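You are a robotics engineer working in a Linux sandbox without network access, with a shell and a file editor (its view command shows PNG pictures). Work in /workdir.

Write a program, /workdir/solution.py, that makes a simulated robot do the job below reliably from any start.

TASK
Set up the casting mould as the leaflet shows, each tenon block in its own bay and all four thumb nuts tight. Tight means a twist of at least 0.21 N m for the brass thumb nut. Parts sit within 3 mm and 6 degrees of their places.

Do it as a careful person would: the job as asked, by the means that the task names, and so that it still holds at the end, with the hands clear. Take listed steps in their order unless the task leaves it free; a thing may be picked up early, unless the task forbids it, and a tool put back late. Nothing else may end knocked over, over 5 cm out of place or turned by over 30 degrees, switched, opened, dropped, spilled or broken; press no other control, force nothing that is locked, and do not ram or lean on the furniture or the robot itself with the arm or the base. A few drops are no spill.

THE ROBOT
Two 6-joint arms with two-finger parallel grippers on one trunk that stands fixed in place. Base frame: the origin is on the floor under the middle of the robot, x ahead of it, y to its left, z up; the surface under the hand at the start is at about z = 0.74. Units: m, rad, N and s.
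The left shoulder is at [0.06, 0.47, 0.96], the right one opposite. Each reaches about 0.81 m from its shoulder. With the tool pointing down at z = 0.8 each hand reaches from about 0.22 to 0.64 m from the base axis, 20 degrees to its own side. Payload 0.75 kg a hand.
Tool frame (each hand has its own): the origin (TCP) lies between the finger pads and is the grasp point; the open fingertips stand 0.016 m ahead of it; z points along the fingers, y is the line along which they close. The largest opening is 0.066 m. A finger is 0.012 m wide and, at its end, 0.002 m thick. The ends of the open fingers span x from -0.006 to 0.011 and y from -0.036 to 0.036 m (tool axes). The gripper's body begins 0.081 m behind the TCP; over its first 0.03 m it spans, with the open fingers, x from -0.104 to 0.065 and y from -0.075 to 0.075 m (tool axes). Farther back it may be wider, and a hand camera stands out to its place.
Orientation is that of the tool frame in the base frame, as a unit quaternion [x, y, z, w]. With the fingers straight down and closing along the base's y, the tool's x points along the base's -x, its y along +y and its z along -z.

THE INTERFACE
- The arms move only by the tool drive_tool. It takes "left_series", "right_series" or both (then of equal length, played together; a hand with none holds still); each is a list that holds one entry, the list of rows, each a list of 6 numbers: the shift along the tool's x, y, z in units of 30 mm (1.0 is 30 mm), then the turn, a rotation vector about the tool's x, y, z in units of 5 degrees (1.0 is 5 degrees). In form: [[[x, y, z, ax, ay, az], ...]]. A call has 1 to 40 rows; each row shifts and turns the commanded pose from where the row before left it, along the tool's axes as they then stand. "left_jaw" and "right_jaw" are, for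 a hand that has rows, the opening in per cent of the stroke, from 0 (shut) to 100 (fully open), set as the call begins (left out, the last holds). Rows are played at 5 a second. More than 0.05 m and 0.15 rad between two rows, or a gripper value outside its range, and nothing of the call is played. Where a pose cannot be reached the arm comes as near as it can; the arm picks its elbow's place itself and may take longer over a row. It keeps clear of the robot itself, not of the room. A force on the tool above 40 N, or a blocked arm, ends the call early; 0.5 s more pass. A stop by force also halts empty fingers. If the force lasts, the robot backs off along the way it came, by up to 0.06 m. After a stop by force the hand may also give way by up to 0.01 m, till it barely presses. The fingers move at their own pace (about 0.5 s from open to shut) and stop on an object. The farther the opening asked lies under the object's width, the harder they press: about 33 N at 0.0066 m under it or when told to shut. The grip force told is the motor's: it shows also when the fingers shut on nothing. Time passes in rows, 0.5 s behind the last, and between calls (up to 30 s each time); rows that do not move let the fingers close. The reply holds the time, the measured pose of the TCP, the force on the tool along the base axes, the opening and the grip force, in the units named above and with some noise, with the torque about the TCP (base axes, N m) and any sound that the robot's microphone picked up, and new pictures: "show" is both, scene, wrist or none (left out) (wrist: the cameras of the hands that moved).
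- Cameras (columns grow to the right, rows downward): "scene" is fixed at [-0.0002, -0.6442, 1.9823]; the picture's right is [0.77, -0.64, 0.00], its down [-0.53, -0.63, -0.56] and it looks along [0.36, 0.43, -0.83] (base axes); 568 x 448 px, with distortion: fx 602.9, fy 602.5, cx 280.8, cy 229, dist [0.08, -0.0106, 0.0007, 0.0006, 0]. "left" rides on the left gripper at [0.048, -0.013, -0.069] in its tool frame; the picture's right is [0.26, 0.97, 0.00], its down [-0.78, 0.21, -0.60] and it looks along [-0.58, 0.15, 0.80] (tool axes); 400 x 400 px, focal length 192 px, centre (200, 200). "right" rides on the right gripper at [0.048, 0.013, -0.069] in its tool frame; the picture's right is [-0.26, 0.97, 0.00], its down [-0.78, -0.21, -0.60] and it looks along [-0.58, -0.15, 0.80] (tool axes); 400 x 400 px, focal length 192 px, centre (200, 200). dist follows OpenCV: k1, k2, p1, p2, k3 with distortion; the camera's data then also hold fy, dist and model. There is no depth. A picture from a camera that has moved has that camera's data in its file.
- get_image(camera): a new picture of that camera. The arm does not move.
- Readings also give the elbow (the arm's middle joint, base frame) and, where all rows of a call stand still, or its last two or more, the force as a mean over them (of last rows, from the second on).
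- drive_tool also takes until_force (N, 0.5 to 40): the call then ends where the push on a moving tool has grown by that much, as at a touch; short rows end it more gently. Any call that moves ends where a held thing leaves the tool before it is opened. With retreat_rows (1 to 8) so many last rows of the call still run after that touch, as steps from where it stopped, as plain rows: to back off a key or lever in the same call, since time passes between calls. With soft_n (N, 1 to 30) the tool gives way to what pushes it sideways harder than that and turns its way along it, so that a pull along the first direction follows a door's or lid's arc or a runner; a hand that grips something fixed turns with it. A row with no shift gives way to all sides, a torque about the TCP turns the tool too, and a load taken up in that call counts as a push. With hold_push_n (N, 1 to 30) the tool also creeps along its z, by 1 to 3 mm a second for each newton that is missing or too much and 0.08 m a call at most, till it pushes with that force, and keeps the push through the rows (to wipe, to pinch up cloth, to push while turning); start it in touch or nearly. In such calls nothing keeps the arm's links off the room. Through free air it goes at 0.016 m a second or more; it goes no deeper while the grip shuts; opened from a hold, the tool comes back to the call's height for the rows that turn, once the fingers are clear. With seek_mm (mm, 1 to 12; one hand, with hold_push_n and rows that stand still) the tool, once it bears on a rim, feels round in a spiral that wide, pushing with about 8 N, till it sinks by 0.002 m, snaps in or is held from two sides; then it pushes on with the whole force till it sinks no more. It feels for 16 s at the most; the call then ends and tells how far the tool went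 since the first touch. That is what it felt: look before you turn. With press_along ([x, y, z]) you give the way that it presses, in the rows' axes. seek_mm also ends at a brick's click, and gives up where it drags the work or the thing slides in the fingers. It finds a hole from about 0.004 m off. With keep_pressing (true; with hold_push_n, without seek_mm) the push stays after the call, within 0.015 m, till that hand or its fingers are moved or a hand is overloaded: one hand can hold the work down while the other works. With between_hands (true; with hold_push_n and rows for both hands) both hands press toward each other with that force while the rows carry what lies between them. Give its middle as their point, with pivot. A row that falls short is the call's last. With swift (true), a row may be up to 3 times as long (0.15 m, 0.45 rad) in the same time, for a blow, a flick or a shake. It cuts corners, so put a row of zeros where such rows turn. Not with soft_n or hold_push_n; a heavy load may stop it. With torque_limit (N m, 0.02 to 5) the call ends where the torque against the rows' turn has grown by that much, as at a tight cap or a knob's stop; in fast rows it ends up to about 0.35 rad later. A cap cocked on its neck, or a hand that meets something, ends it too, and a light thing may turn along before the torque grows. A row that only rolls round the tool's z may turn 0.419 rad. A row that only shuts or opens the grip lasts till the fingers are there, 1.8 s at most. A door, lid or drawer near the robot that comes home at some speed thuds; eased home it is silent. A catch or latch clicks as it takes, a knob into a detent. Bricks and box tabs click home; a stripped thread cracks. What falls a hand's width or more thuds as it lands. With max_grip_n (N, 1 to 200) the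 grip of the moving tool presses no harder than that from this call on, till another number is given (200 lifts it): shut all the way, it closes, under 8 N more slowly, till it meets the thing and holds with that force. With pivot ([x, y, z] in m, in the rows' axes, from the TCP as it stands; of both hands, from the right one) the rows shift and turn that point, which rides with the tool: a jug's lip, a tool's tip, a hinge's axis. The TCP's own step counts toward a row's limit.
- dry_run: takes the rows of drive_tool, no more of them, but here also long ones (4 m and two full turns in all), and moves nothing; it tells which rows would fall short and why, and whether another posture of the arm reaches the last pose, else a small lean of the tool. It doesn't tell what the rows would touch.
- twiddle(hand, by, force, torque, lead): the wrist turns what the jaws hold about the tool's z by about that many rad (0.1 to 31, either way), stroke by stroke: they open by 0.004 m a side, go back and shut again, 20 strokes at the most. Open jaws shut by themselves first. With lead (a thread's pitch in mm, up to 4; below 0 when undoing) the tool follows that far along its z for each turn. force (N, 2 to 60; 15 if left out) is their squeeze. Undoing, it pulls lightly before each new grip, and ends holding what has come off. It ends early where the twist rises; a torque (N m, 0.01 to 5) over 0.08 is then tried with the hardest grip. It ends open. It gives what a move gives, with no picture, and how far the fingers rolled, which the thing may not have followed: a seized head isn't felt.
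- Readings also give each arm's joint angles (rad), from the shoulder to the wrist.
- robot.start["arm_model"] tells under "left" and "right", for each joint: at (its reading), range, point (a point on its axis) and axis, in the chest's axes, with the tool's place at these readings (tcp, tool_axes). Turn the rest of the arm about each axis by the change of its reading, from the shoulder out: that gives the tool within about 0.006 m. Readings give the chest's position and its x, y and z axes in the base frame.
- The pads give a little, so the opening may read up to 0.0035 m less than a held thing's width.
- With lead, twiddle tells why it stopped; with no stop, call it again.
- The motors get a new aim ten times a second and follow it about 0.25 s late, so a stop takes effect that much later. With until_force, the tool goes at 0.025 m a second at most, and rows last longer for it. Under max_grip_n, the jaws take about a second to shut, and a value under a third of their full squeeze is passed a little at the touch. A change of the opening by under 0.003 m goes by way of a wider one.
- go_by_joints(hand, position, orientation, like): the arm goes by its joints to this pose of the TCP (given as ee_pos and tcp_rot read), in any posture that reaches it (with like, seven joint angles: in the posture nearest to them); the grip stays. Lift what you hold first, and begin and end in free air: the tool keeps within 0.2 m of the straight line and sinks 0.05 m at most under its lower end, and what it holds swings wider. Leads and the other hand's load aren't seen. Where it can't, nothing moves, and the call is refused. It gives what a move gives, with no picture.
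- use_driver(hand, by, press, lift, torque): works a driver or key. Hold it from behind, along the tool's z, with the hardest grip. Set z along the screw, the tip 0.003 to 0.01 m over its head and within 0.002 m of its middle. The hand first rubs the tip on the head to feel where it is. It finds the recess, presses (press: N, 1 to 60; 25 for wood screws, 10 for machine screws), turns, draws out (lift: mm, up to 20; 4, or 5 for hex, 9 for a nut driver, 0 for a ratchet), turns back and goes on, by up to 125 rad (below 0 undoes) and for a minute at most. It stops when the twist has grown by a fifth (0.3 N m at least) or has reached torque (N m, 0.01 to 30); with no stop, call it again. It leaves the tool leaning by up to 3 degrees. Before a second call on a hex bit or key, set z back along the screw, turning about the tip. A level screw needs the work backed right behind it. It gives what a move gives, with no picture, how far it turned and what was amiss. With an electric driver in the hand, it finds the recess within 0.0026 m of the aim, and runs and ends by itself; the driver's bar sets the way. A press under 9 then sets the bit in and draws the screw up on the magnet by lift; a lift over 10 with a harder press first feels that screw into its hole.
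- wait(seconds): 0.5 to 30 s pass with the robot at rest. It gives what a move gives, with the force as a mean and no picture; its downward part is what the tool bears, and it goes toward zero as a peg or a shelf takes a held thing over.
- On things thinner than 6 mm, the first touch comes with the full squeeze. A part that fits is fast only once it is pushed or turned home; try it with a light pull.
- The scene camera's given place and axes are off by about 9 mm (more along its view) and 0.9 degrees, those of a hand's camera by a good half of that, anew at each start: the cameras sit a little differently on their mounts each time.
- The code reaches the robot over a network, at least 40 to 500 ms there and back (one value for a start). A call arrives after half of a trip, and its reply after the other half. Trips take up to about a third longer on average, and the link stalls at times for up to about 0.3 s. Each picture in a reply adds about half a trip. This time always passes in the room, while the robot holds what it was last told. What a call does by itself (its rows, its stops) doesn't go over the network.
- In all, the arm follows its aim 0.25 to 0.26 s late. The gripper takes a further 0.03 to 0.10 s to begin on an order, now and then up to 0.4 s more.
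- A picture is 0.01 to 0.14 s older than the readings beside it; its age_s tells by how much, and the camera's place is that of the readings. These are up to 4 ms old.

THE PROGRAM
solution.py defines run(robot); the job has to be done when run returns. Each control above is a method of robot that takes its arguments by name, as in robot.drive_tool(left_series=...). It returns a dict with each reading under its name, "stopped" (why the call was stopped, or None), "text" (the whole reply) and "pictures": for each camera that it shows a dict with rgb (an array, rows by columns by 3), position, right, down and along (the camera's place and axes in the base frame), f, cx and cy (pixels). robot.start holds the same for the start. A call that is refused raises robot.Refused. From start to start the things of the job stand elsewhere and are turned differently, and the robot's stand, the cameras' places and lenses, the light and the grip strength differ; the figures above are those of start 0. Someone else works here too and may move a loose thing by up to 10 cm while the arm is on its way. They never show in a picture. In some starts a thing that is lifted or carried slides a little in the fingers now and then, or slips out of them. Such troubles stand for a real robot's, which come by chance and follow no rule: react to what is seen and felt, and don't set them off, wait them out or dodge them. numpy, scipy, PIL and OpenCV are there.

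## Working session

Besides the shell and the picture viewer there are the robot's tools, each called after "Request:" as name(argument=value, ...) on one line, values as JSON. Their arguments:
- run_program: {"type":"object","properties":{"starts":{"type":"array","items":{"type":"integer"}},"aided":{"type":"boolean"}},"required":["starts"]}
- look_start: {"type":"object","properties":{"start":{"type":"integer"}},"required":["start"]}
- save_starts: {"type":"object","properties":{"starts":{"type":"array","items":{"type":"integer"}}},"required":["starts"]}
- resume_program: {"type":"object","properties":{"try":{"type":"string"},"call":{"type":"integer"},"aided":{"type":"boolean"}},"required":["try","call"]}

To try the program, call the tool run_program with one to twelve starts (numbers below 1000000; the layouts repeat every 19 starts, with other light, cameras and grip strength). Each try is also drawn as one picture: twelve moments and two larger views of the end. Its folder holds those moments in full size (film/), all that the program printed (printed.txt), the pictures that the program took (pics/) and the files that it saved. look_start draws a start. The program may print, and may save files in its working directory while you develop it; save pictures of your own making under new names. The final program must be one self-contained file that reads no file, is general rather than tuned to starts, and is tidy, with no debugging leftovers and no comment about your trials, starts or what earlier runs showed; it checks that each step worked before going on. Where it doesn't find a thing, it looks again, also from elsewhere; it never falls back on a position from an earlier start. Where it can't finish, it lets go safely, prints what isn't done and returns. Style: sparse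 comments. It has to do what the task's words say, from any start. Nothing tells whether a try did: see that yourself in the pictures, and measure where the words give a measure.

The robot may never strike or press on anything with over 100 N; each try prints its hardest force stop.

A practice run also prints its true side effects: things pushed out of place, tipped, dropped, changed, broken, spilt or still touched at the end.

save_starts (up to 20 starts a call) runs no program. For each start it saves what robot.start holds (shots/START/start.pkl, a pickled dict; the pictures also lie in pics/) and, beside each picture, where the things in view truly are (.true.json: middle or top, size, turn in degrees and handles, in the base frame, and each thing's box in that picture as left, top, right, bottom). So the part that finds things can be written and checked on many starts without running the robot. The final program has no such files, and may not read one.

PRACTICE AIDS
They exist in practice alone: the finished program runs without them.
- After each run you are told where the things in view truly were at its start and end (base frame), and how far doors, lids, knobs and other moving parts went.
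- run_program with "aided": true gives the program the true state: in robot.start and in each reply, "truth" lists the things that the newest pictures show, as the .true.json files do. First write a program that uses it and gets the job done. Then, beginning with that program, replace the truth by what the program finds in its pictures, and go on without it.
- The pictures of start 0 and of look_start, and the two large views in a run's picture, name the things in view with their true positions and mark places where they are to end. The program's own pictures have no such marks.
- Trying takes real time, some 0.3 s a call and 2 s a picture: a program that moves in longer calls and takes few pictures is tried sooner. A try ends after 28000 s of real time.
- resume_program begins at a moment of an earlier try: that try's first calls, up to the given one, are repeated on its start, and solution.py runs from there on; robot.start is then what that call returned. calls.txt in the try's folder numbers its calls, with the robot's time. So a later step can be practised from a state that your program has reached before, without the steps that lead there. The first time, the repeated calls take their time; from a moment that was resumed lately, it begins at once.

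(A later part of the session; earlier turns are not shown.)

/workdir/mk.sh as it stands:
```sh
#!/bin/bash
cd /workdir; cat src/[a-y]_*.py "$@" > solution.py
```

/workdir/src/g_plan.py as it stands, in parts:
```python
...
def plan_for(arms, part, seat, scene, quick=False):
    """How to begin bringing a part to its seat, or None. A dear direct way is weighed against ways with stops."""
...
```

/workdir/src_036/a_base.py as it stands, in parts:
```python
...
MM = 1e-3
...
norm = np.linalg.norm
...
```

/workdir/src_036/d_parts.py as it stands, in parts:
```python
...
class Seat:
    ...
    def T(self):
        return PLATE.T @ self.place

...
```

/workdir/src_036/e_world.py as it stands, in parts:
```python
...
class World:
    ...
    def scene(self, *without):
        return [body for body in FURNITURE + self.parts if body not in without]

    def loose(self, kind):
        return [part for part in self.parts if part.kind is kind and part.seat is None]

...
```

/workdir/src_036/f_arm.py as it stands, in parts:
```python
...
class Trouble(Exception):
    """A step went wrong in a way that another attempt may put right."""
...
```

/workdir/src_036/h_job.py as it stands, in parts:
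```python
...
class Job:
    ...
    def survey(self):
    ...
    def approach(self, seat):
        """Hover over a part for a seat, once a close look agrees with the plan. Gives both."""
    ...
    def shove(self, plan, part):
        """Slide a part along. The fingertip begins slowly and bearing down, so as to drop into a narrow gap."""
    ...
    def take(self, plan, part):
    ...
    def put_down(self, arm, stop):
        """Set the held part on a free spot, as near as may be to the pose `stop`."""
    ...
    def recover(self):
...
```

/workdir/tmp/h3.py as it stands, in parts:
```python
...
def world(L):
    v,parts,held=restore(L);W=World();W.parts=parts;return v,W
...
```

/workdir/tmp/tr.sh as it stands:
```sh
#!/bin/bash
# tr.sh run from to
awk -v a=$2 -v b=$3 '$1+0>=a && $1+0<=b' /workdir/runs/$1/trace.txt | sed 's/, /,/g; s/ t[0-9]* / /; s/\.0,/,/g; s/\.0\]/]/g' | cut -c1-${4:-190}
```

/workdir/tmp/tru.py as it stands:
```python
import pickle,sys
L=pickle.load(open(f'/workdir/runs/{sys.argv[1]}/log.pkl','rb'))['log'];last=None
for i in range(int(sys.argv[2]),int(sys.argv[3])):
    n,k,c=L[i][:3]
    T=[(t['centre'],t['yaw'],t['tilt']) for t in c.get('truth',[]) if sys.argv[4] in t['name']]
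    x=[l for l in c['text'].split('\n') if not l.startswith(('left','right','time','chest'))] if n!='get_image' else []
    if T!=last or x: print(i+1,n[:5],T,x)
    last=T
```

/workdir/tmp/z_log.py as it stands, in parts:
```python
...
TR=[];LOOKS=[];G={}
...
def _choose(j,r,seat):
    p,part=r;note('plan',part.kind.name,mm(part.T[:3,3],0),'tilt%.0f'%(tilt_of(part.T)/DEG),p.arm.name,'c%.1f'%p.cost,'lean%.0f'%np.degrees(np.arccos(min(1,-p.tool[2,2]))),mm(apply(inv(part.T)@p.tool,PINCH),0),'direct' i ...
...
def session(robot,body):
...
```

```bash
cd /workdir && cat tmp/full.py; cat > tmp/x_nut.py <<'E'

G['cap']=900
import builtins;print0=builtins.print
def body(job):
    job.survey()
    kind=NUT;G['xy']=np.array((186,-280))*MM
    seat=[s for s in job.seats if s.kind is kind][-1]
    def choose(seat):
        if not job.world.loose(kind): raise Trouble('none')
        part=min(job.world.loose(kind),key=lambda p:norm(p.T[:2,3]-G['xy']))
        if norm(part.T[:2,3]-G['xy'])>.08: raise Trouble('lost')
        plan=plan_for(job.arms,part,seat,job.world.scene(part))
        if not plan: raise Trouble('no plan')
        G['xy']=part.T[:2,3]+(0 if plan.shove is None else plan.shove[:2]);_choose(job,(plan,part),seat);return plan,part
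    job.choose=choose
    for k in range(4):
        try:
            plan,part=job.approach(seat)
            if plan.shove is not None:
                job.shove(plan,part)
            else:
                job.take(plan,part);job.put_down(plan.arm,None);break
        except Trouble: job.recover()
    print0('\n'.join(l.split(' ',1)[1][:120] for l in TR if any(w in l for w in ('plan','TROUBLE','confirm','taken'))))
def run(robot): session(robot,body)
E
./mk.sh tmp/z_log.py tmp/x_nut.py; cat tmp/z_log.py | head -120
```

```text
G['cap']=3500
def body(job):
    if not RESUME: job.survey()
    job.assemble(10)
    snap(job,'end')
    job.withdraw(); job.report()
def run(robot): session(robot,body)

import pickle, time as _t, traceback, functools
np.set_printoptions(suppress=True,linewidth=200,precision=2)
class Tap:
    """dev only: logs every call"""
    def __init__(s,r): s.r=r;s.start=r.start;s.Refused=r.Refused;s.log=[];s.tag='';s.time=0
    def __getattr__(s,n):
        def f(**k):
            if s.time>G.get('cap',9e9): raise TimeoutError('cap')
            o=getattr(s.r,n)(**k);s.time=o.get('time') or s.time
            c=dict(o)
            if o.get('pictures'): c['pictures']={m:{a:b for a,b in p.items() if a!='rgb'} for m,p in o['pictures'].items()}
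            s.log.append((n,k,c,s.tag,[(a.aim.copy(),a.errors.copy()) for a in s.__dict__.get('arms',[])]));return o
        return f
    def save(s,**extra): pickle.dump(dict(log=s.log,start=s.start,**extra),open('log.pkl','wb'))
def pack(v): return dict(png=cv2.imencode('.png',v.rgb.astype(np.uint8))[1],T=v.T,focus=v.focus,centre=v.centre,dist=v.dist,q=getattr(v,'q',None),opening=getattr(v,'opening',None),hand=[h.T for h in v.hand],other=getattr(v,'other',None))
TR=[];LOOKS=[];G={}
def note(*a): TR.append('%d t%.0f '%(len(G['R'].log),G['R'].time)+' '.join(str(x) for x in a))
def mm(x,n=1): return (np.asarray(x)*1e3).round(n).tolist()
def gp(A,B): g=gap(A,B);return '%s%s'%(mm(g[:3]),(g[3:]/DEG).round(1).tolist())
def hook(cls,name,before=None,after=None):
    f=getattr(cls,name)
    def g(s,*a,**k):
        if before: before(s,*a,**k)
        r=f(s,*a,**k)
        if after: after(s,r,*a,**k)
        return r
    setattr(cls,name,g)
def _look(job,V,*arms,**kw):
    arm=arms[0];h=arm.held;n=len(LOOKS)
    for v,a in zip(V,arms):
        v.other=job.other(a).opening;H=[b.held for b in job.arms if b.held]
        LOOKS.append(dict(call=len(G['R'].log),view=pack(v),arm=a.name,leaflet=LEAFLET.T,plate=PLATE.T.copy(),parts=[(KINDS.index(p.kind),p.T,p.seat is not None) for p in job.world.parts],held=(KINDS.index(H[0].kind),H[0].T) if H else None,tool=a.tool(),grip=a.grip))
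    dr=[norm(a.tool()[:3,3]-(inv(a.drift)@a.tool())[:3,3]) for a in arms]
    note(' look#%d'%n,'cam',np.round(G['cam'][-len(arms):],2).tolist(),'dr',mm(dr),'pl',mm(PLATE.T[:2,3])+[round(float(yaw_of(PLATE.T)/DEG),1)],*(('held'+G['J'],gp(G.get('grip',arm.grip),arm.grip),'at',mm(h.T[:3,3]),'w%.1f'%arm.opening) if h else ()))
hook(Job,'look',lambda j,a,*b,**kw:G.update(grip=a.grip),_look)
hook(Arm,'place_view',after=lambda s,r,*a:G.setdefault('cam',[]).append(r[1]))
hook(Arm,'miss',after=lambda s,r,*a:G.setdefault('m',[]).append(float(round(r*1e3,1))))
hook(Arm,'land',lambda s,*a,**k:G.update(m=[]),lambda s,r,*a,**k:note(' land',G['m']))
hook(Job,'peck',after=lambda s,r,arm,seat,mouth,k:note('  peck',k%4,gp(mouth,arm.tool()@arm.grip)))
hook(Job,'slide_in',lambda s,arm,seat,*a:note('  sunk',mm(s.sunk(arm,seat))),lambda s,r,arm,seat,*a:r and note('  in',mm(s.sunk(arm,seat))))
hook(Job,'hang_in',lambda s,arm,seat,*a:note('  sunk',mm(s.sunk(arm,seat))),lambda s,r,arm,seat,g,mouth,*a:note('  in' if r else '  out',mm(s.sunk(arm,seat)),'y',mm(gap(mouth,arm.tool()@arm.grip)[1]),'sway',mm(s.sway[arm])))
hook(Job,'hand_over',lambda s,g,seat:note('HAND OVER',g.name),lambda s,r,g,seat:note(' handed',r,mm(apply(inv(s.other(g).grip),PINCH)),'w%.1f'%s.other(g).opening))
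hook(Job,'follow_slots',after=lambda s,r,seat,v:note('  slots',mm(seat.T[:2,3]),'%.2f'%(yaw_of(seat.T)/DEG-90),[gp(e.T,e.part.T) for e in s.steps[1]]))
hook(Job,'check_seat',after=lambda s,r,seat,*a:(seat.part and (G.get('insp') or seat.kind is END_WALL and any(b.part for b in s.steps[2]))) or note(' SEATED' if seat.part else ' NOT SEATED',seat,G.pop('J',''),'' if seat.part else gp(seat.T,seat.kind.nearest(a[0].T,seat.T))+' fit%.2f'%a[0].fit))
hook(Job,'search',lambda s,k,*a:note('search',k.name),lambda s,r,k,*a:note(' searched',[(mm(p.T[:3,3],0),round(tilt_of(p.T)/DEG),round(p.fit,2)) for p in s.world.loose(k)]))
hook(World,'judge',after=lambda s,r,p,v,f,T:G.update(J='%s%s'%(np.round(f,2).tolist(),r.round(2).tolist())))
hook(Job,'recover',lambda s:note('recover'))
hook(Job,'watch',after=lambda s,r,arm,sights,*p:note(' watch',len(r),mm(r[-1].camera(r[-1].q)[0][:3,3],0)))
hook(Job,'fill',lambda s,seat:snap(s,str(seat)))
def _choose(j,r,seat):
    p,part=r;note('plan',part.kind.name,mm(part.T[:3,3],0),'tilt%.0f'%(tilt_of(part.T)/DEG),p.arm.name,'c%.1f'%p.cost,'lean%.0f'%np.degrees(np.arccos(min(1,-p.tool[2,2]))),mm(apply(inv(part.T)@p.tool,PINCH),0),'direct' if p.direct else 'stop' if p.shove is None else 'SHOVE%s o%d'%(mm(p.shove,0),p.opening))
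hook(Job,'choose',after=_choose)
hook(World,'confirm',lambda s,p,v:G.update(T=p.T),lambda s,r,p,v:note(' confirm',r,'fit%.2f'%p.fit,gp(G['T'],p.kind.nearest(p.T,G['T']))))
hook(Job,'take',after=lambda s,r,plan,part:note(' taken',gp(inv(plan.tool)@G['pT'],plan.arm.grip)),before=lambda s,plan,part:G.update(pT=part.T))
hook(Job,'insert',lambda s,arm,seat:note('insert',seat))
hook(Job,'put_down',lambda s,*a:note('put down'))
_T0=Trouble.__init__
def _tr(s,*a): _T0(s,*a);note('TROUBLE',*[str(x).replace('stopped: stopped','stopped').replace('the force on the tool passed its limit at','FORCE')[:80] for x in a])
Trouble.__init__=_tr
SNAPS={};RESUME=None
def pk(p): return dict(kind=KINDS.index(p.kind),**{k:v for k,v in p.__dict__.items() if k not in('kind','shape','views','seat')})
def snap(job,name=''):
    seats=[s for st in job.steps for s in st];P=job.world.parts
    SNAPS[len(G['R'].log)]=pickle.dumps(dict(name=name,plate=PLATE.T.copy(),leaflet=LEAFLET.T,room=ROOM.T,parts=[pk(p) for p in P],seats=[({k:v for k,v in s.__dict__.items() if k not in('kind','part')},P.index(s.part) if s.part in P else None) for s in seats],
        arms=[{**{k:v for k,v in a.__dict__.items() if k not in('robot','held','reply','other','view')},'held':a.held and pk(a.held)} for a in job.arms],start={k:v for k,v in G['R'].start.items() if k!='pictures'},cams={n:{**p,'rgb':np.zeros((2,2,3),np.uint8)} for n,p in G['R'].start['pictures'].items()}))
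    note('SNAP',name)
def up(d):
    p=Part(KINDS[d['kind']],d['T']);p.__dict__.update({k:v for k,v in d.items() if k!='kind'});return p
def unsnap(job,S):
    PLATE.T[:]=S.get('plate',np.eye(4));LEAFLET.T,ROOM.T=S['leaflet'],S['room'];job.world.parts=P=[up(d) for d in S['parts']]
    for s,(d,k) in zip([s for st in job.steps for s in st],S['seats']):
        s.__dict__.update({a:b for a,b in d.items() if a not in('entry',) and (k is not None or s.kind is not NUT)})
        if k is not None: s.part=P[k];P[k].seat=s
    for a,d in zip(job.arms,S['arms']): a.__dict__.update(d);a.held=d['held'] and up(d['held']);a.unanchored=np.inf
def session(robot,body):
    R=Tap(robot);G['R']=R
    if RESUME:
        S=pickle.loads(RESUME);R.start={**S['start'],'pictures':S['cams']}
    job=Job(R);R.arms=job.arms;t=_t.process_time()
    if RESUME: unsnap(job,S)
    import builtins;globals()['print']=lambda *a,**k:None if k else note('PRINT',*a)
    try: body(job)
    except Exception as e: note(traceback.format_exc()[-900:]);builtins.print('EXC',repr(e))
    builtins.print('seated',sum(s.part is not None for st in job.steps for s in st),'stages',[s.stage for s in job.steps[-1]],'troubles',sum('TROUBLE' in l for l in TR),'cpu %.0f'%(_t.process_time()-t))
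    R.save(looks=LOOKS,views=[pack(v) for v in G.get('V',[])]);open('trace.txt','w').write('\n'.join(TR)+'\n');pickle.dump(SNAPS,open('snaps.pkl','wb'))
hook(Job,'survey',after=lambda j,V:(G.update(V=V),note('survey',[len(a.fixes) for a in j.arms],[len(j.world.loose(k)) for k in KINDS])))

def _tw(a,r):
    x=a.reply;n=a.name;G['tw']='tw%.2f Mz%.2f F%s w%.1f g%.0f'%(r,x[n+'_torque'][2],np.round(x[n+'_wrist_force']).astype(int).tolist(),a.opening,x[n+'_grip_force']);G['tp']=apply(a.tool(),PINCH)
    G['tw']+=' '.join(l for l in x['text'].split('\n') if not l.startswith(('left','right','time','chest')))
hook(Arm,'twist',after=_tw)
def _turn(j,r,st,att,jaw,**k):
    spot=st.seat.T[:3,3]+4*MM*UP;note('  turn',len(att)-1,jaw,G['tw'],'end',mm(G['tp']-spot),'back',mm(apply(st.arm.tool(),PINCH)-spot))
hook(Job,'sweep',after=_turn)
hook(Job,'straddle',after=lambda j,r,st,a:note('  straddled veer',mm(st.veer),'idle %.2f'%st.idle))
hook(Job,'gauge',after=lambda j,r,a,s:note('  gap',mm(r,2),mm(s.part.T[:2,3]-s.T[:2,3])))
hook(Stroke,'__init__',after=lambda s,r,*a:note('NUT',s.arm.name[0].upper(),'/%.0f'%np.degrees(np.arccos(min(1,-s.long[0][2,2]))),'arc%.0f'%((len(s.long)-1)*7.5)))
hook(Job,'run_down',lambda s,seat:snap(s,'run '+str(seat)))
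hook(Job,'tighten',lambda s,seat:snap(s,'tighten '+str(seat)),lambda s,r,seat:note('NUT twist %.2f'%seat.twist,[x.stage for x in s.steps[-1]]))
hook(Job,'inspect',lambda s:G.update(insp=1),lambda s,r:G.update(insp=0))
```

Request:
run_program(starts=[1915,1934,1953,1972,1991,2010,1904,1923,1942,1961], aided=true)

```text
start 1915: the program ran to its end; ended at 96 s after 47 calls; force stops 0; side effects: none; picture: runs/037_start1915/film.png
truly, at the start (base frame, m): red tenon block middle [0.331, -0.261, 0.756], turned 15.0 degrees; green tenon block middle [0.59, -0.303, 0.756], turned -156.0 degrees; blue tenon block middle [0.446, -0.281, 0.762], turned 124.0 degrees; yellow end wall middle [0.581, 0.377, 0.775], turned -90.0 degrees; yellow end wall middle [0.628, 0.377, 0.775], turned -90.0 degrees; white bay wall middle [0.397, 0.377, 0.773], turned -90.0 degrees; white bay wall middle [0.442, 0.377, 0.773], turned -90.0 degrees; white bay wall middle [0.487, 0.377, 0.773], turned -90.0 degrees; white bay wall middle [0.532, 0.377, 0.773], turned -90.0 degrees; aluminium clamp bar middle [0.51, -0.027, 0.768], turned -90.0 degrees; aluminium clamp bar middle [0.51, -0.083, 0.768], turned -90.0 degrees; thick red washer middle [0.584, -0.253, 0.756], turned -2.0 degrees; thick red washer middle [0.627, -0.185, 0.756], turned 145.0 degrees; thick red washer middle [0.446, -0.19, 0.756], turned 170.0 degrees; thick red washer middle [0.409, -0.149, 0.756], turned -40.0 degrees; brass thumb nut middle [0.68, -0.155, 0.748], turned -165.0 degrees
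truly, at the end (base frame, m): red tenon block middle [0.331, -0.261, 0.756], turned 15.0 degrees; green tenon block middle [0.59, -0.303, 0.756], turned -156.0 degrees; blue tenon block middle [0.446, -0.281, 0.762], turned 124.0 degrees; yellow end wall middle [0.581, 0.377, 0.775], turned -90.0 degrees; yellow end wall middle [0.628, 0.377, 0.775], turned -90.0 degrees; white bay wall middle [0.397, 0.377, 0.773], turned -90.0 degrees; white bay wall middle [0.442, 0.377, 0.773], turned -90.0 degrees; white bay wall middle [0.487, 0.377, 0.773], turned -90.0 degrees; white bay wall middle [0.532, 0.377, 0.773], turned -90.0 degrees; aluminium clamp bar middle [0.51, -0.027, 0.768], turned -90.0 degrees; aluminium clamp bar middle [0.51, -0.083, 0.768], turned -90.0 degrees; thick red washer middle [0.584, -0.253, 0.756], turned -2.0 degrees; thick red washer middle [0.627, -0.185, 0.756], turned 145.0 degrees; thick red washer middle [0.446, -0.19, 0.756], turned 170.0 degrees; thick red washer middle [0.409, -0.149, 0.756], turned -40.0 degrees; brass thumb nut middle [0.31, 0.08, 0.748], turned -140.0 degrees
t41 plan thumb nut [184.0, -278.0, -4.0] tilt0 right c19.0 lean35 [7.0, 0.0, 9.0] stop
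t71  confirm True fit0.60 [0.0, 0.2, -0.2][0.0, 0.0, -0.0]
t82  taken [1.8, 0.5, 7.1][-4.4, -4.9, -0.2]
seated 0 stages [0, 0, 0, 0] troubles 0 cpu 29

start 1934: the program ran to its end; ended at 119 s after 50 calls; force stops 0; side effects: none; picture: runs/037_start1934/film.png
truly, at the start (base frame, m): red tenon block middle [0.331, -0.261, 0.756], turned 15.0 degrees; green tenon block middle [0.59, -0.303, 0.756], turned -156.0 degrees; blue tenon block middle [0.446, -0.28, 0.762], turned 124.0 degrees; yellow end wall middle [0.581, 0.377, 0.775], turned -90.0 degrees; yellow end wall middle [0.628, 0.377, 0.775], turned -90.0 degrees; white bay wall middle [0.397, 0.377, 0.773], turned -90.0 degrees; white bay wall middle [0.442, 0.377, 0.773], turned -90.0 degrees; white bay wall middle [0.487, 0.377, 0.773], turned -90.0 degrees; white bay wall middle [0.532, 0.377, 0.773], turned -90.0 degrees; aluminium clamp bar middle [0.51, -0.027, 0.768], turned -90.0 degrees; aluminium clamp bar middle [0.51, -0.083, 0.768], turned -90.0 degrees; thick red washer middle [0.584, -0.253, 0.756], turned -2.0 degrees; thick red washer middle [0.627, -0.185, 0.756], turned 145.0 degrees; thick red washer middle [0.446, -0.19, 0.756], turned 170.0 degrees; thick red washer middle [0.409, -0.149, 0.756], turned -40.0 degrees; brass thumb nut middle [0.68, -0.155, 0.748], turned -165.0 degrees
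truly, at the end (base frame, m): red tenon block middle [0.331, -0.261, 0.756], turned 15.0 degrees; green tenon block middle [0.59, -0.303, 0.756], turned -156.0 degrees; blue tenon block middle [0.446, -0.28, 0.762], turned 124.0 degrees; yellow end wall middle [0.581, 0.377, 0.775], turned -90.0 degrees; yellow end wall middle [0.628, 0.377, 0.775], turned -90.0 degrees; white bay wall middle [0.397, 0.377, 0.773], turned -90.0 degrees; white bay wall middle [0.442, 0.377, 0.773], turned -90.0 degrees; white bay wall middle [0.487, 0.377, 0.773], turned -90.0 degrees; white bay wall middle [0.532, 0.377, 0.773], turned -90.0 degrees; aluminium clamp bar middle [0.51, -0.027, 0.768], turned -90.0 degrees; aluminium clamp bar middle [0.51, -0.083, 0.768], turned -90.0 degrees; thick red washer middle [0.584, -0.253, 0.756], turned -2.0 degrees; thick red washer middle [0.627, -0.185, 0.756], turned 145.0 degrees; thick red washer middle [0.446, -0.19, 0.756], turned 170.0 degrees; thick red washer middle [0.409, -0.149, 0.756], turned -40.0 degrees; brass thumb nut middle [0.314, 0.083, 0.748], turned -140.0 degrees
t51 plan thumb nut [184.0, -278.0, -4.0] tilt0 right c19.0 lean35 [1.0, -7.0, 9.0] stop
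t83  confirm True fit0.58 [-0.0, 0.3, -0.2][0.0, 0.0, 0.0]
t101  taken [3.4, 1.3, 2.6][44.5, -3.7, 70.3]
seated 0 stages [0, 0, 0, 0] troubles 0 cpu 31

start 1953: the program ran to its end; ended at 120 s after 52 calls; force stops 0; side effects: none; picture: runs/037_start1953/film.png
truly, at the start (base frame, m): red tenon block middle [0.331, -0.261, 0.756], turned 15.0 degrees; green tenon block middle [0.59, -0.303, 0.756], turned -156.0 degrees; blue tenon block middle [0.446, -0.281, 0.762], turned 124.0 degrees; yellow end wall middle [0.581, 0.377, 0.775], turned -90.0 degrees; yellow end wall middle [0.628, 0.377, 0.775], turned -90.0 degrees; white bay wall middle [0.397, 0.377, 0.773], turned -90.0 degrees; white bay wall middle [0.442, 0.377, 0.773], turned -90.0 degrees; white bay wall middle [0.487, 0.377, 0.773], turned -90.0 degrees; white bay wall middle [0.532, 0.377, 0.773], turned -90.0 degrees; aluminium clamp bar middle [0.51, -0.027, 0.768], turned -90.0 degrees; aluminium clamp bar middle [0.51, -0.083, 0.768], turned -90.0 degrees; thick red washer middle [0.584, -0.253, 0.756], turned -2.0 degrees; thick red washer middle [0.627, -0.185, 0.756], turned 145.0 degrees; thick red washer middle [0.446, -0.19, 0.756], turned 170.0 degrees; thick red washer middle [0.409, -0.149, 0.756], turned -40.0 degrees; brass thumb nut middle [0.68, -0.155, 0.748], turned -165.0 degrees
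truly, at the end (base frame, m): red tenon block middle [0.331, -0.261, 0.756], turned 15.0 degrees; green tenon block middle [0.59, -0.303, 0.756], turned -156.0 degrees; blue tenon block middle [0.446, -0.281, 0.762], turned 124.0 degrees; yellow end wall middle [0.581, 0.377, 0.775], turned -90.0 degrees; yellow end wall middle [0.628, 0.377, 0.775], turned -90.0 degrees; white bay wall middle [0.397, 0.377, 0.773], turned -90.0 degrees; white bay wall middle [0.442, 0.377, 0.773], turned -90.0 degrees; white bay wall middle [0.487, 0.377, 0.773], turned -90.0 degrees; white bay wall middle [0.532, 0.377, 0.773], turned -90.0 degrees; aluminium clamp bar middle [0.51, -0.027, 0.768], turned -90.0 degrees; aluminium clamp bar middle [0.51, -0.083, 0.768], turned -90.0 degrees; thick red washer middle [0.584, -0.253, 0.756], turned -2.0 degrees; thick red washer middle [0.627, -0.185, 0.756], turned 145.0 degrees; thick red washer middle [0.446, -0.19, 0.756], turned 170.0 degrees; thick red washer middle [0.409, -0.149, 0.756], turned -40.0 degrees; brass thumb nut middle [0.313, 0.084, 0.748], turned -140.0 degrees
t40 plan thumb nut [183.0, -279.0, -1.0] tilt39 right c17.3 lean32 [1.0, 10.0, 6.0] stop
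t72  confirm True fit0.58 [0.8, 1.4, -3.1][-5.8, 38.6, 0.0]
t72 plan thumb nut [184.0, -277.0, -4.0] tilt0 right c18.7 lean35 [0.0, 7.0, 9.0] stop
t91  confirm True fit0.58 [0.0, 0.2, -0.2][0.0, 0.0, 0.0]
t105  taken [3.0, 1.6, 2.4][-51.8, 3.3, -69.3]
seated 0 stages [0, 0, 0, 0] troubles 0 cpu 49

start 1972: the program ran to its end; ended at 116 s after 48 calls; force stops 0; side effects: none; picture: runs/037_start1972/film.png
truly, at the start (base frame, m): red tenon block middle [0.331, -0.261, 0.756], turned 15.0 degrees; green tenon block middle [0.59, -0.303, 0.756], turned -156.0 degrees; blue tenon block middle [0.446, -0.281, 0.762], turned 124.0 degrees; yellow end wall middle [0.581, 0.377, 0.775], turned -90.0 degrees; yellow end wall middle [0.628, 0.377, 0.775], turned -90.0 degrees; white bay wall middle [0.397, 0.377, 0.773], turned -90.0 degrees; white bay wall middle [0.442, 0.377, 0.773], turned -90.0 degrees; white bay wall middle [0.487, 0.377, 0.773], turned -90.0 degrees; white bay wall middle [0.532, 0.377, 0.773], turned -90.0 degrees; aluminium clamp bar middle [0.51, -0.027, 0.768], turned -90.0 degrees; aluminium clamp bar middle [0.51, -0.083, 0.768], turned -90.0 degrees; thick red washer middle [0.584, -0.253, 0.756], turned -2.0 degrees; thick red washer middle [0.627, -0.185, 0.756], turned 145.0 degrees; thick red washer middle [0.446, -0.19, 0.756], turned 170.0 degrees; thick red washer middle [0.409, -0.149, 0.756], turned -40.0 degrees; brass thumb nut middle [0.68, -0.155, 0.748], turned -165.0 degrees
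truly, at the end (base frame, m): red tenon block middle [0.331, -0.261, 0.756], turned 15.0 degrees; green tenon block middle [0.59, -0.303, 0.756], turned -156.0 degrees; blue tenon block middle [0.446, -0.281, 0.762], turned 124.0 degrees; yellow end wall middle [0.581, 0.377, 0.775], turned -90.0 degrees; yellow end wall middle [0.628, 0.377, 0.775], turned -90.0 degrees; white bay wall middle [0.397, 0.377, 0.773], turned -90.0 degrees; white bay wall middle [0.442, 0.377, 0.773], turned -90.0 degrees; white bay wall middle [0.487, 0.377, 0.773], turned -90.0 degrees; white bay wall middle [0.532, 0.377, 0.773], turned -90.0 degrees; aluminium clamp bar middle [0.51, -0.027, 0.768], turned -90.0 degrees; aluminium clamp bar middle [0.51, -0.083, 0.768], turned -90.0 degrees; thick red washer middle [0.584, -0.253, 0.756], turned -2.0 degrees; thick red washer middle [0.627, -0.185, 0.756], turned 145.0 degrees; thick red washer middle [0.446, -0.19, 0.756], turned 170.0 degrees; thick red washer middle [0.409, -0.149, 0.756], turned -40.0 degrees; brass thumb nut middle [0.312, 0.083, 0.748], turned -141.0 degrees
t52 plan thumb nut [184.0, -278.0, -4.0] tilt0 right c19.0 lean35 [-2.0, -7.0, 9.0] stop
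t84  confirm True fit0.68 [-0.0, 0.1, -0.1][0.0, 0.0, 0.0]
t100  taken [2.5, 0.9, 1.8][59.6, -4.2, 89.0]
seated 0 stages [0, 0, 0, 0] troubles 0 cpu 30

start 1991: the program ran to its end; ended at 131 s after 50 calls; force stops 0; side effects: none; picture: runs/037_start1991/film.png
truly, at the start (base frame, m): red tenon block middle [0.331, -0.261, 0.756], turned 15.0 degrees; green tenon block middle [0.59, -0.303, 0.756], turned -156.0 degrees; blue tenon block middle [0.446, -0.281, 0.762], turned 124.0 degrees; yellow end wall middle [0.581, 0.377, 0.775], turned -90.0 degrees; yellow end wall middle [0.628, 0.377, 0.775], turned -90.0 degrees; white bay wall middle [0.397, 0.377, 0.773], turned -90.0 degrees; white bay wall middle [0.442, 0.377, 0.773], turned -90.0 degrees; white bay wall middle [0.487, 0.377, 0.773], turned -90.0 degrees; white bay wall middle [0.532, 0.377, 0.773], turned -90.0 degrees; aluminium clamp bar middle [0.51, -0.027, 0.768], turned -90.0 degrees; aluminium clamp bar middle [0.51, -0.083, 0.768], turned -90.0 degrees; thick red washer middle [0.584, -0.253, 0.756], turned -2.0 degrees; thick red washer middle [0.627, -0.185, 0.756], turned 145.0 degrees; thick red washer middle [0.446, -0.19, 0.756], turned 170.0 degrees; thick red washer middle [0.409, -0.149, 0.756], turned -40.0 degrees; brass thumb nut middle [0.68, -0.155, 0.748], turned -165.0 degrees
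truly, at the end (base frame, m): red tenon block middle [0.331, -0.261, 0.756], turned 15.0 degrees; green tenon block middle [0.59, -0.303, 0.756], turned -156.0 degrees; blue tenon block middle [0.446, -0.281, 0.762], turned 124.0 degrees; yellow end wall middle [0.581, 0.377, 0.775], turned -90.0 degrees; yellow end wall middle [0.628, 0.377, 0.775], turned -90.0 degrees; white bay wall middle [0.397, 0.377, 0.773], turned -90.0 degrees; white bay wall middle [0.442, 0.377, 0.773], turned -90.0 degrees; white bay wall middle [0.487, 0.377, 0.773], turned -90.0 degrees; white bay wall middle [0.532, 0.377, 0.773], turned -90.0 degrees; aluminium clamp bar middle [0.51, -0.027, 0.768], turned -90.0 degrees; aluminium clamp bar middle [0.51, -0.083, 0.768], turned -90.0 degrees; thick red washer middle [0.584, -0.253, 0.756], turned -2.0 degrees; thick red washer middle [0.627, -0.185, 0.756], turned 145.0 degrees; thick red washer middle [0.446, -0.19, 0.756], turned 170.0 degrees; thick red washer middle [0.409, -0.149, 0.756], turned -40.0 degrees; brass thumb nut middle [0.312, 0.083, 0.748], turned -139.0 degrees
t47 plan thumb nut [182.0, -277.0, -1.0] tilt39 right c17.2 lean33 [5.0, 8.0, 6.0] stop
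t80  confirm True fit0.59 [2.1, 0.8, -3.1][-27.3, 27.8, -0.0]
t80 plan thumb nut [184.0, -277.0, -4.0] tilt0 right c18.9 lean36 [5.0, 6.0, 9.0] stop
t101  confirm True fit0.56 [-0.3, -0.2, 0.0][0.0, 0.0, -0.0]
t116  taken [3.7, 1.5, 2.3][-32.6, 2.4, -38.8]
seated 0 stages [0, 0, 0, 0] troubles 0 cpu 51

start 2010: the program ran to its end; ended at 117 s after 48 calls; force stops 0; side effects: none; picture: runs/037_start2010/film.png
truly, at the start (base frame, m): red tenon block middle [0.331, -0.261, 0.756], turned 15.0 degrees; green tenon block middle [0.59, -0.303, 0.756], turned -156.0 degrees; blue tenon block middle [0.446, -0.281, 0.762], turned 124.0 degrees; yellow end wall middle [0.581, 0.377, 0.775], turned -90.0 degrees; yellow end wall middle [0.628, 0.377, 0.775], turned -90.0 degrees; white bay wall middle [0.397, 0.377, 0.773], turned -90.0 degrees; white bay wall middle [0.442, 0.377, 0.773], turned -90.0 degrees; white bay wall middle [0.487, 0.377, 0.773], turned -90.0 degrees; white bay wall middle [0.532, 0.377, 0.773], turned -90.0 degrees; aluminium clamp bar middle [0.51, -0.027, 0.768], turned -90.0 degrees; aluminium clamp bar middle [0.51, -0.083, 0.768], turned -90.0 degrees; thick red washer middle [0.584, -0.253, 0.756], turned -2.0 degrees; thick red washer middle [0.627, -0.185, 0.756], turned 145.0 degrees; thick red washer middle [0.446, -0.19, 0.756], turned 170.0 degrees; thick red washer middle [0.409, -0.149, 0.756], turned -40.0 degrees; brass thumb nut middle [0.68, -0.155, 0.748], turned -165.0 degrees
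truly, at the end (base frame, m): red tenon block middle [0.331, -0.261, 0.756], turned 15.0 degrees; green tenon block middle [0.59, -0.303, 0.756], turned -156.0 degrees; blue tenon block middle [0.446, -0.281, 0.762], turned 124.0 degrees; yellow end wall middle [0.581, 0.377, 0.775], turned -90.0 degrees; yellow end wall middle [0.628, 0.377, 0.775], turned -90.0 degrees; white bay wall middle [0.397, 0.377, 0.773], turned -90.0 degrees; white bay wall middle [0.442, 0.377, 0.773], turned -90.0 degrees; white bay wall middle [0.487, 0.377, 0.773], turned -90.0 degrees; white bay wall middle [0.532, 0.377, 0.773], turned -90.0 degrees; aluminium clamp bar middle [0.51, -0.027, 0.768], turned -90.0 degrees; aluminium clamp bar middle [0.51, -0.083, 0.768], turned -90.0 degrees; thick red washer middle [0.584, -0.253, 0.756], turned -2.0 degrees; thick red washer middle [0.627, -0.185, 0.756], turned 145.0 degrees; thick red washer middle [0.446, -0.19, 0.756], turned 170.0 degrees; thick red washer middle [0.409, -0.149, 0.756], turned -40.0 degrees; brass thumb nut middle [0.314, 0.083, 0.748], turned -140.0 degrees
t52 plan thumb nut [184.0, -278.0, -4.0] tilt0 right c19.4 lean36 [7.0, -1.0, 9.0] stop
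t84  confirm True fit0.61 [0.1, 0.0, -0.1][0.0, 0.0, -0.0]
t101  taken [4.2, 1.5, 1.1][3.4, -0.0, 12.3]
seated 0 stages [0, 0, 0, 0] troubles 0 cpu 31

start 1904: the program ran to its end; ended at 98 s after 50 calls; force stops 0; side effects: none; picture: runs/037_start1904/film.png
truly, at the start (base frame, m): red tenon block middle [0.35, -0.262, 0.756], turned 158.0 degrees; green tenon block middle [0.425, -0.238, 0.768], turned -82.0 degrees; blue tenon block middle [0.561, -0.252, 0.768], turned -113.0 degrees; yellow end wall middle [0.631, 0.277, 0.775], turned -90.0 degrees; yellow end wall middle [0.678, 0.277, 0.775], turned -90.0 degrees; white bay wall middle [0.447, 0.277, 0.773], turned -90.0 degrees; white bay wall middle [0.492, 0.277, 0.773], turned -90.0 degrees; white bay wall middle [0.537, 0.277, 0.773], turned -90.0 degrees; white bay wall middle [0.582, 0.277, 0.773], turned -90.0 degrees; aluminium clamp bar middle [0.56, -0.127, 0.768], turned -90.0 degrees; aluminium clamp bar middle [0.665, -0.415, 0.746], turned -85.0 degrees; thick red washer middle [0.411, -0.355, 0.75], turned -130.0 degrees; thick red washer middle [0.326, -0.161, 0.744], turned 98.0 degrees; thick red washer middle [0.534, -0.173, 0.756], turned -130.0 degrees; thick red washer middle [0.337, 0.018, 0.744], turned 109.0 degrees; brass thumb nut middle [0.734, -0.262, 0.748], turned -41.0 degrees
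truly, at the end (base frame, m): red tenon block middle [0.35, -0.262, 0.756], turned 158.0 degrees; green tenon block middle [0.425, -0.238, 0.768], turned -82.0 degrees; blue tenon block middle [0.561, -0.252, 0.768], turned -113.0 degrees; yellow end wall middle [0.631, 0.277, 0.775], turned -90.0 degrees; yellow end wall middle [0.678, 0.277, 0.775], turned -90.0 degrees; white bay wall middle [0.447, 0.277, 0.773], turned -90.0 degrees; white bay wall middle [0.492, 0.277, 0.773], turned -90.0 degrees; white bay wall middle [0.537, 0.277, 0.773], turned -90.0 degrees; white bay wall middle [0.582, 0.277, 0.773], turned -90.0 degrees; aluminium clamp bar middle [0.56, -0.127, 0.768], turned -90.0 degrees; aluminium clamp bar middle [0.665, -0.415, 0.746], turned -85.0 degrees; thick red washer middle [0.411, -0.355, 0.75], turned -129.0 degrees; thick red washer middle [0.326, -0.161, 0.744], turned 98.0 degrees; thick red washer middle [0.534, -0.173, 0.756], turned -130.0 degrees; thick red washer middle [0.337, 0.018, 0.744], turned 109.0 degrees; brass thumb nut middle [0.497, -0.269, 0.76], turned 48.0 degrees
t39 plan thumb nut [188.0, -284.0, -4.0] tilt0 right c18.6 lean41 [2.0, -6.0, 10.0] stop
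t68  confirm True fit0.60 [-0.4, 0.0, -0.2][0.0, 0.0, -0.0]
t82  taken [4.4, 1.1, 1.9][44.2, 0.5, 51.8]
seated 0 stages [0, 0, 0, 0] troubles 0 cpu 28

start 1923: the program ran to its end; ended at 120 s after 53 calls; force stops 0; side effects: none; picture: runs/037_start1923/film.png
truly, at the start (base frame, m): red tenon block middle [0.35, -0.262, 0.756], turned 158.0 degrees; green tenon block middle [0.425, -0.238, 0.768], turned -82.0 degrees; blue tenon block middle [0.561, -0.252, 0.768], turned -113.0 degrees; yellow end wall middle [0.631, 0.277, 0.775], turned -90.0 degrees; yellow end wall middle [0.678, 0.277, 0.775], turned -90.0 degrees; white bay wall middle [0.447, 0.277, 0.773], turned -90.0 degrees; white bay wall middle [0.492, 0.277, 0.773], turned -90.0 degrees; white bay wall middle [0.537, 0.277, 0.773], turned -90.0 degrees; white bay wall middle [0.582, 0.277, 0.773], turned -90.0 degrees; aluminium clamp bar middle [0.56, -0.127, 0.768], turned -90.0 degrees; aluminium clamp bar middle [0.665, -0.415, 0.746], turned -85.0 degrees; thick red washer middle [0.411, -0.355, 0.75], turned -130.0 degrees; thick red washer middle [0.326, -0.161, 0.744], turned 98.0 degrees; thick red washer middle [0.534, -0.173, 0.756], turned -130.0 degrees; thick red washer middle [0.337, 0.018, 0.744], turned 109.0 degrees; brass thumb nut middle [0.734, -0.262, 0.748], turned -41.0 degrees
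truly, at the end (base frame, m): red tenon block middle [0.35, -0.262, 0.756], turned 158.0 degrees; green tenon block middle [0.425, -0.238, 0.768], turned -82.0 degrees; blue tenon block middle [0.561, -0.252, 0.768], turned -113.0 degrees; yellow end wall middle [0.631, 0.277, 0.775], turned -90.0 degrees; yellow end wall middle [0.678, 0.277, 0.775], turned -90.0 degrees; white bay wall middle [0.447, 0.277, 0.773], turned -90.0 degrees; white bay wall middle [0.492, 0.277, 0.773], turned -90.0 degrees; white bay wall middle [0.537, 0.277, 0.773], turned -90.0 degrees; white bay wall middle [0.582, 0.277, 0.773], turned -90.0 degrees; aluminium clamp bar middle [0.56, -0.127, 0.768], turned -90.0 degrees; aluminium clamp bar middle [0.665, -0.415, 0.746], turned -85.0 degrees; thick red washer middle [0.411, -0.355, 0.75], turned -129.0 degrees; thick red washer middle [0.326, -0.161, 0.744], turned 98.0 degrees; thick red washer middle [0.534, -0.173, 0.756], turned -130.0 degrees; thick red washer middle [0.337, 0.018, 0.744], turned 109.0 degrees; brass thumb nut middle [0.497, -0.268, 0.76], turned 49.0 degrees
t39 plan thumb nut [187.0, -284.0, -1.0] tilt39 right c17.0 lean37 [2.0, 9.0, 7.0] stop
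t69  confirm True fit0.57 [1.0, 0.1, -3.1][-13.3, 36.7, 0.0]
t69 plan thumb nut [188.0, -284.0, -4.0] tilt0 right c18.8 lean41 [2.0, 6.0, 10.0] stop
t88  confirm True fit0.54 [-0.2, -0.0, -0.0][0.0, 0.0, -0.0]
t103  taken [4.6, -0.1, 0.6][-47.3, 1.4, -51.8]
seated 0 stages [0, 0, 0, 0] troubles 0 cpu 47

start 1942: the program ran to its end; ended at 106 s after 47 calls; force stops 0; side effects: none; picture: runs/037_start1942/film.png
truly, at the start (base frame, m): red tenon block middle [0.35, -0.262, 0.756], turned 158.0 degrees; green tenon block middle [0.425, -0.238, 0.768], turned -82.0 degrees; blue tenon block middle [0.561, -0.252, 0.768], turned -113.0 degrees; yellow end wall middle [0.631, 0.277, 0.775], turned -90.0 degrees; yellow end wall middle [0.678, 0.277, 0.775], turned -90.0 degrees; white bay wall middle [0.447, 0.277, 0.773], turned -90.0 degrees; white bay wall middle [0.492, 0.277, 0.773], turned -90.0 degrees; white bay wall middle [0.537, 0.277, 0.773], turned -90.0 degrees; white bay wall middle [0.582, 0.277, 0.773], turned -90.0 degrees; aluminium clamp bar middle [0.56, -0.127, 0.768], turned -90.0 degrees; aluminium clamp bar middle [0.665, -0.415, 0.746], turned -85.0 degrees; thick red washer middle [0.411, -0.355, 0.75], turned -130.0 degrees; thick red washer middle [0.326, -0.162, 0.744], turned 98.0 degrees; thick red washer middle [0.534, -0.173, 0.756], turned -130.0 degrees; thick red washer middle [0.337, 0.018, 0.744], turned 109.0 degrees; brass thumb nut middle [0.734, -0.262, 0.748], turned -41.0 degrees
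truly, at the end (base frame, m): red tenon block middle [0.35, -0.262, 0.756], turned 158.0 degrees; green tenon block middle [0.425, -0.238, 0.768], turned -82.0 degrees; blue tenon block middle [0.561, -0.252, 0.768], turned -113.0 degrees; yellow end wall middle [0.631, 0.277, 0.775], turned -90.0 degrees; yellow end wall middle [0.678, 0.277, 0.775], turned -90.0 degrees; white bay wall middle [0.447, 0.277, 0.773], turned -90.0 degrees; white bay wall middle [0.492, 0.277, 0.773], turned -90.0 degrees; white bay wall middle [0.537, 0.277, 0.773], turned -90.0 degrees; white bay wall middle [0.582, 0.277, 0.773], turned -90.0 degrees; aluminium clamp bar middle [0.56, -0.127, 0.768], turned -90.0 degrees; aluminium clamp bar middle [0.665, -0.415, 0.746], turned -85.0 degrees; thick red washer middle [0.411, -0.355, 0.75], turned -129.0 degrees; thick red washer middle [0.326, -0.162, 0.744], turned 98.0 degrees; thick red washer middle [0.534, -0.173, 0.756], turned -130.0 degrees; thick red washer middle [0.337, 0.018, 0.744], turned 109.0 degrees; brass thumb nut middle [0.362, 0.14, 0.748], turned 48.0 degrees
t47 plan thumb nut [188.0, -284.0, -4.0] tilt0 right c18.8 lean41 [6.0, 2.0, 10.0] stop
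t77  confirm True fit0.61 [-0.3, 0.2, -0.2][0.0, 0.0, 0.0]
t90  taken [4.4, 0.1, 5.7][-11.8, 0.9, -12.2]
seated 0 stages [0, 0, 0, 0] troubles 0 cpu 29

start 1961: the program ran to its end; ended at 266 s after 127 calls; force stops 0; side effects: none; picture: runs/037_start1961/film.png
truly, at the start (base frame, m): red tenon block middle [0.35, -0.262, 0.756], turned 158.0 degrees; green tenon block middle [0.425, -0.238, 0.768], turned -82.0 degrees; blue tenon block middle [0.561, -0.252, 0.768], turned -113.0 degrees; yellow end wall middle [0.631, 0.277, 0.775], turned -90.0 degrees; yellow end wall middle [0.678, 0.277, 0.775], turned -90.0 degrees; white bay wall middle [0.447, 0.277, 0.773], turned -90.0 degrees; white bay wall middle [0.492, 0.277, 0.773], turned -90.0 degrees; white bay wall middle [0.537, 0.277, 0.773], turned -90.0 degrees; white bay wall middle [0.582, 0.277, 0.773], turned -90.0 degrees; aluminium clamp bar middle [0.56, -0.127, 0.768], turned -90.0 degrees; aluminium clamp bar middle [0.665, -0.415, 0.746], turned -85.0 degrees; thick red washer middle [0.411, -0.355, 0.75], turned -130.0 degrees; thick red washer middle [0.326, -0.162, 0.744], turned 98.0 degrees; thick red washer middle [0.534, -0.173, 0.756], turned -130.0 degrees; thick red washer middle [0.337, 0.018, 0.744], turned 109.0 degrees; brass thumb nut middle [0.734, -0.262, 0.748], turned -41.0 degrees
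truly, at the end (base frame, m): red tenon block middle [0.35, -0.262, 0.756], turned 158.0 degrees; green tenon block middle [0.425, -0.238, 0.768], turned -82.0 degrees; blue tenon block middle [0.561, -0.252, 0.768], turned -113.0 degrees; yellow end wall middle [0.631, 0.277, 0.775], turned -90.0 degrees; yellow end wall middle [0.678, 0.277, 0.775], turned -90.0 degrees; white bay wall middle [0.447, 0.277, 0.773], turned -90.0 degrees; white bay wall middle [0.492, 0.277, 0.773], turned -90.0 degrees; white bay wall middle [0.537, 0.277, 0.773], turned -90.0 degrees; white bay wall middle [0.582, 0.277, 0.773], turned -90.0 degrees; aluminium clamp bar middle [0.56, -0.127, 0.768], turned -90.0 degrees; aluminium clamp bar middle [0.665, -0.415, 0.746], turned -85.0 degrees; thick red washer middle [0.411, -0.355, 0.75], turned -129.0 degrees; thick red washer middle [0.326, -0.162, 0.744], turned 98.0 degrees; thick red washer middle [0.534, -0.173, 0.756], turned -130.0 degrees; thick red washer middle [0.337, 0.018, 0.744], turned 109.0 degrees; brass thumb nut middle [0.819, -0.273, 0.748], turned -153.0 degrees
t46 plan thumb nut [188.0, -284.0, -4.0] tilt0 right c18.8 lean42 [-4.0, -5.0, 10.0] stop
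t76  confirm True fit0.59 [-0.6, -0.1, -0.2][0.0, 0.0, -0.0]
t91  taken [3.6, 0.1, 4.8][88.9, 0.1, 98.6]
t95 TROUBLE the right arm stopped in row 9 (right hand): the held thing left the tool; the c
t141 TROUBLE lost
t182 TROUBLE lost
t225 TROUBLE lost
seated 0 stages [0, 0, 0, 0] troubles 4 cpu 35
```

```bash
cd /workdir && tmp/tr.sh 037_start1961 28 130 200 | head -70; cd tmp; python tru.py 037_start1961 38 60 nut | head -30
```

```text
29 survey [6,6] [1,1,1,2,4,2,4,4]
29 plan thumb nut [188,-284,-4] tilt0 right c18.8 lean42 [-4,-5,10] stop
31  look#0 cam [0.45] dr [2.4] pl [0,0,0]
31  confirm True fit0.59 [-0.6,-0.1,-0.2][0,0,-0]
35  land [3,2.1,1.2]
41  look#1 cam [0.27] dr [0] pl [0,0,0] held[0.35,0.35,0.46][0.35,0.36,0.47] [-2.1,-0,6.6][-0,-0.5,0] at [182.8,-288.4,17.8] w27.8
41  taken [3.6,0.1,4.8][88.9,0.1,98.6]
41 put down
42 TROUBLE the right arm stopped in row 9 (right hand): the held thing left the tool; the c
42 recover
45  look#2 cam [0.6] dr [0.4] pl [-0.3,0.3,0.1]
49  look#3 cam [0.59] dr [0.6] pl [-0.2,0.4,0]
49 search thumb nut
52  look#4 cam [0.6] dr [0.2] pl [-0.2,0.7,0.1]
54  look#5 cam [0.6] dr [0.1] pl [-0.2,0.4,0.1]
57  look#6 cam [0.57] dr [0.3] pl [-0.2,0.5,0]
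59  look#7 cam [0.58] dr [0.2] pl [-0.2,0.4,0]
63  look#8 cam [0.59] dr [0.2] pl [-0.3,0.5,0.1]
65  look#9 cam [0.59] dr [0.2] pl [-0.4,0.4,0.1]
65  searched [([-163,201,-4],0,0.65),([-179,55,-4],0,0.66),([76,-336,8],0,0.6)]
65 TROUBLE lost
65 recover
67  look#10 cam [0.6] dr [0.2] pl [-0.3,0.5,0.1]
70  look#11 cam [0.59] dr [0.1] pl [-0.2,0.1,0]
70 search thumb nut
73  look#12 cam [0.59] dr [0.1] pl [-0.2,0.4,0.1]
75  look#13 cam [0.59] dr [0.1] pl [-0.2,0.6,0]
78  look#14 cam [0.59] dr [0.2] pl [-0.3,0.6,0]
80  look#15 cam [0.58] dr [0.2] pl [-0.3,0.5,0]
83  look#16 cam [0.59] dr [0.1] pl [-0.4,0.5,0.1]
85  look#17 cam [0.59] dr [0.2] pl [-0.3,0.2,0.1]
85  searched [([-163,201,-4],0,0.65),([-179,55,-4],0,0.66),([76,-336,8],0,0.6)]
85 TROUBLE lost
85 recover
87  look#18 cam [0.6] dr [0.2] pl [-0.3,0.6,0.1]
91  look#19 cam [0.59] dr [0.2] pl [-0.3,0.2,0.1]
91 search thumb nut
94  look#20 cam [0.59] dr [0.1] pl [-0.1,0.4,0.1]
96  look#21 cam [0.58] dr [0.1] pl [-0.2,0.4,0.1]
99  look#22 cam [0.59] dr [0.2] pl [-0.3,0.4,0]
101  look#23 cam [0.59] dr [0.1] pl [-0.3,0.4,0]
105  look#24 cam [0.59] dr [0.2] pl [-0.3,0.4,0.1]
107  look#25 cam [0.59] dr [0.2] pl [-0.3,0.4,0.1]
107  searched [([-163,201,-4],0,0.65),([-179,55,-4],0,0.66),([76,-336,8],0,0.6)]
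107 TROUBLE lost
107 recover
109  look#26 cam [0.6] dr [0.4] pl [-0.3,0.5,0.1]
112  look#27 cam [0.6] dr [0.2] pl [-0.3,0.5,0]
112 search thumb nut
115  look#28 cam [0.59] dr [0.1] pl [-0.2,0.3,0.1]
117  look#29 cam [0.58] dr [0.1] pl [-0.2,0.3,0.1]
120  look#30 cam [0.59] dr [0.1] pl [-0.2,0.5,-0]
122  look#31 cam [0.59] dr [0.1] pl [-0.2,0.5,0]
125  look#32 cam [0.59] dr [0.3] pl [-0.3,0.4,0.1]
127  look#33 cam [0.59] dr [0.3] pl [-0.3,0.3,0.1]
127  searched [([-163,201,-4],0,0.65),([-179,55,-4],0,0.66),([76,-336,8],0,0.6)]
39 drive [([0.734, -0.262, 0.748], -41.0, 0), ([0.621, -0.314, 0.76], -91.0, 0), ([0.382, 0.223, 0.748], 147.0, 0)] []
40 drive [([0.726, -0.265, 0.773], -41.0, 2), ([0.621, -0.314, 0.76], -91.0, 0), ([0.382, 0.223, 0.748], 147.0, 0)] []
41 get_i [([0.725, -0.266, 0.772], -41.0, 2), ([0.621, -0.314, 0.76], -91.0, 0), ([0.382, 0.223, 0.748], 147.0, 0)] []
42 drive [([0.819, -0.273, 0.748], -153.0, 180), ([0.621, -0.314, 0.76], -91.0, 0), ([0.382, 0.223, 0.748], 147.0, 0)] ['heard: thud', 'stopped in row 9 (right hand): the held thing left the tool; the commanded pose is now the measured one']
52 get_i [([0.819, -0.273, 0.748], -153.0, 180), ([0.621, -0.314, 0.76], -91.0, 0), ([0.382, 0.223, 0.748], 147.0, 0), ([0.366, 0.077, 0.748], 49.0, 0)] []
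```

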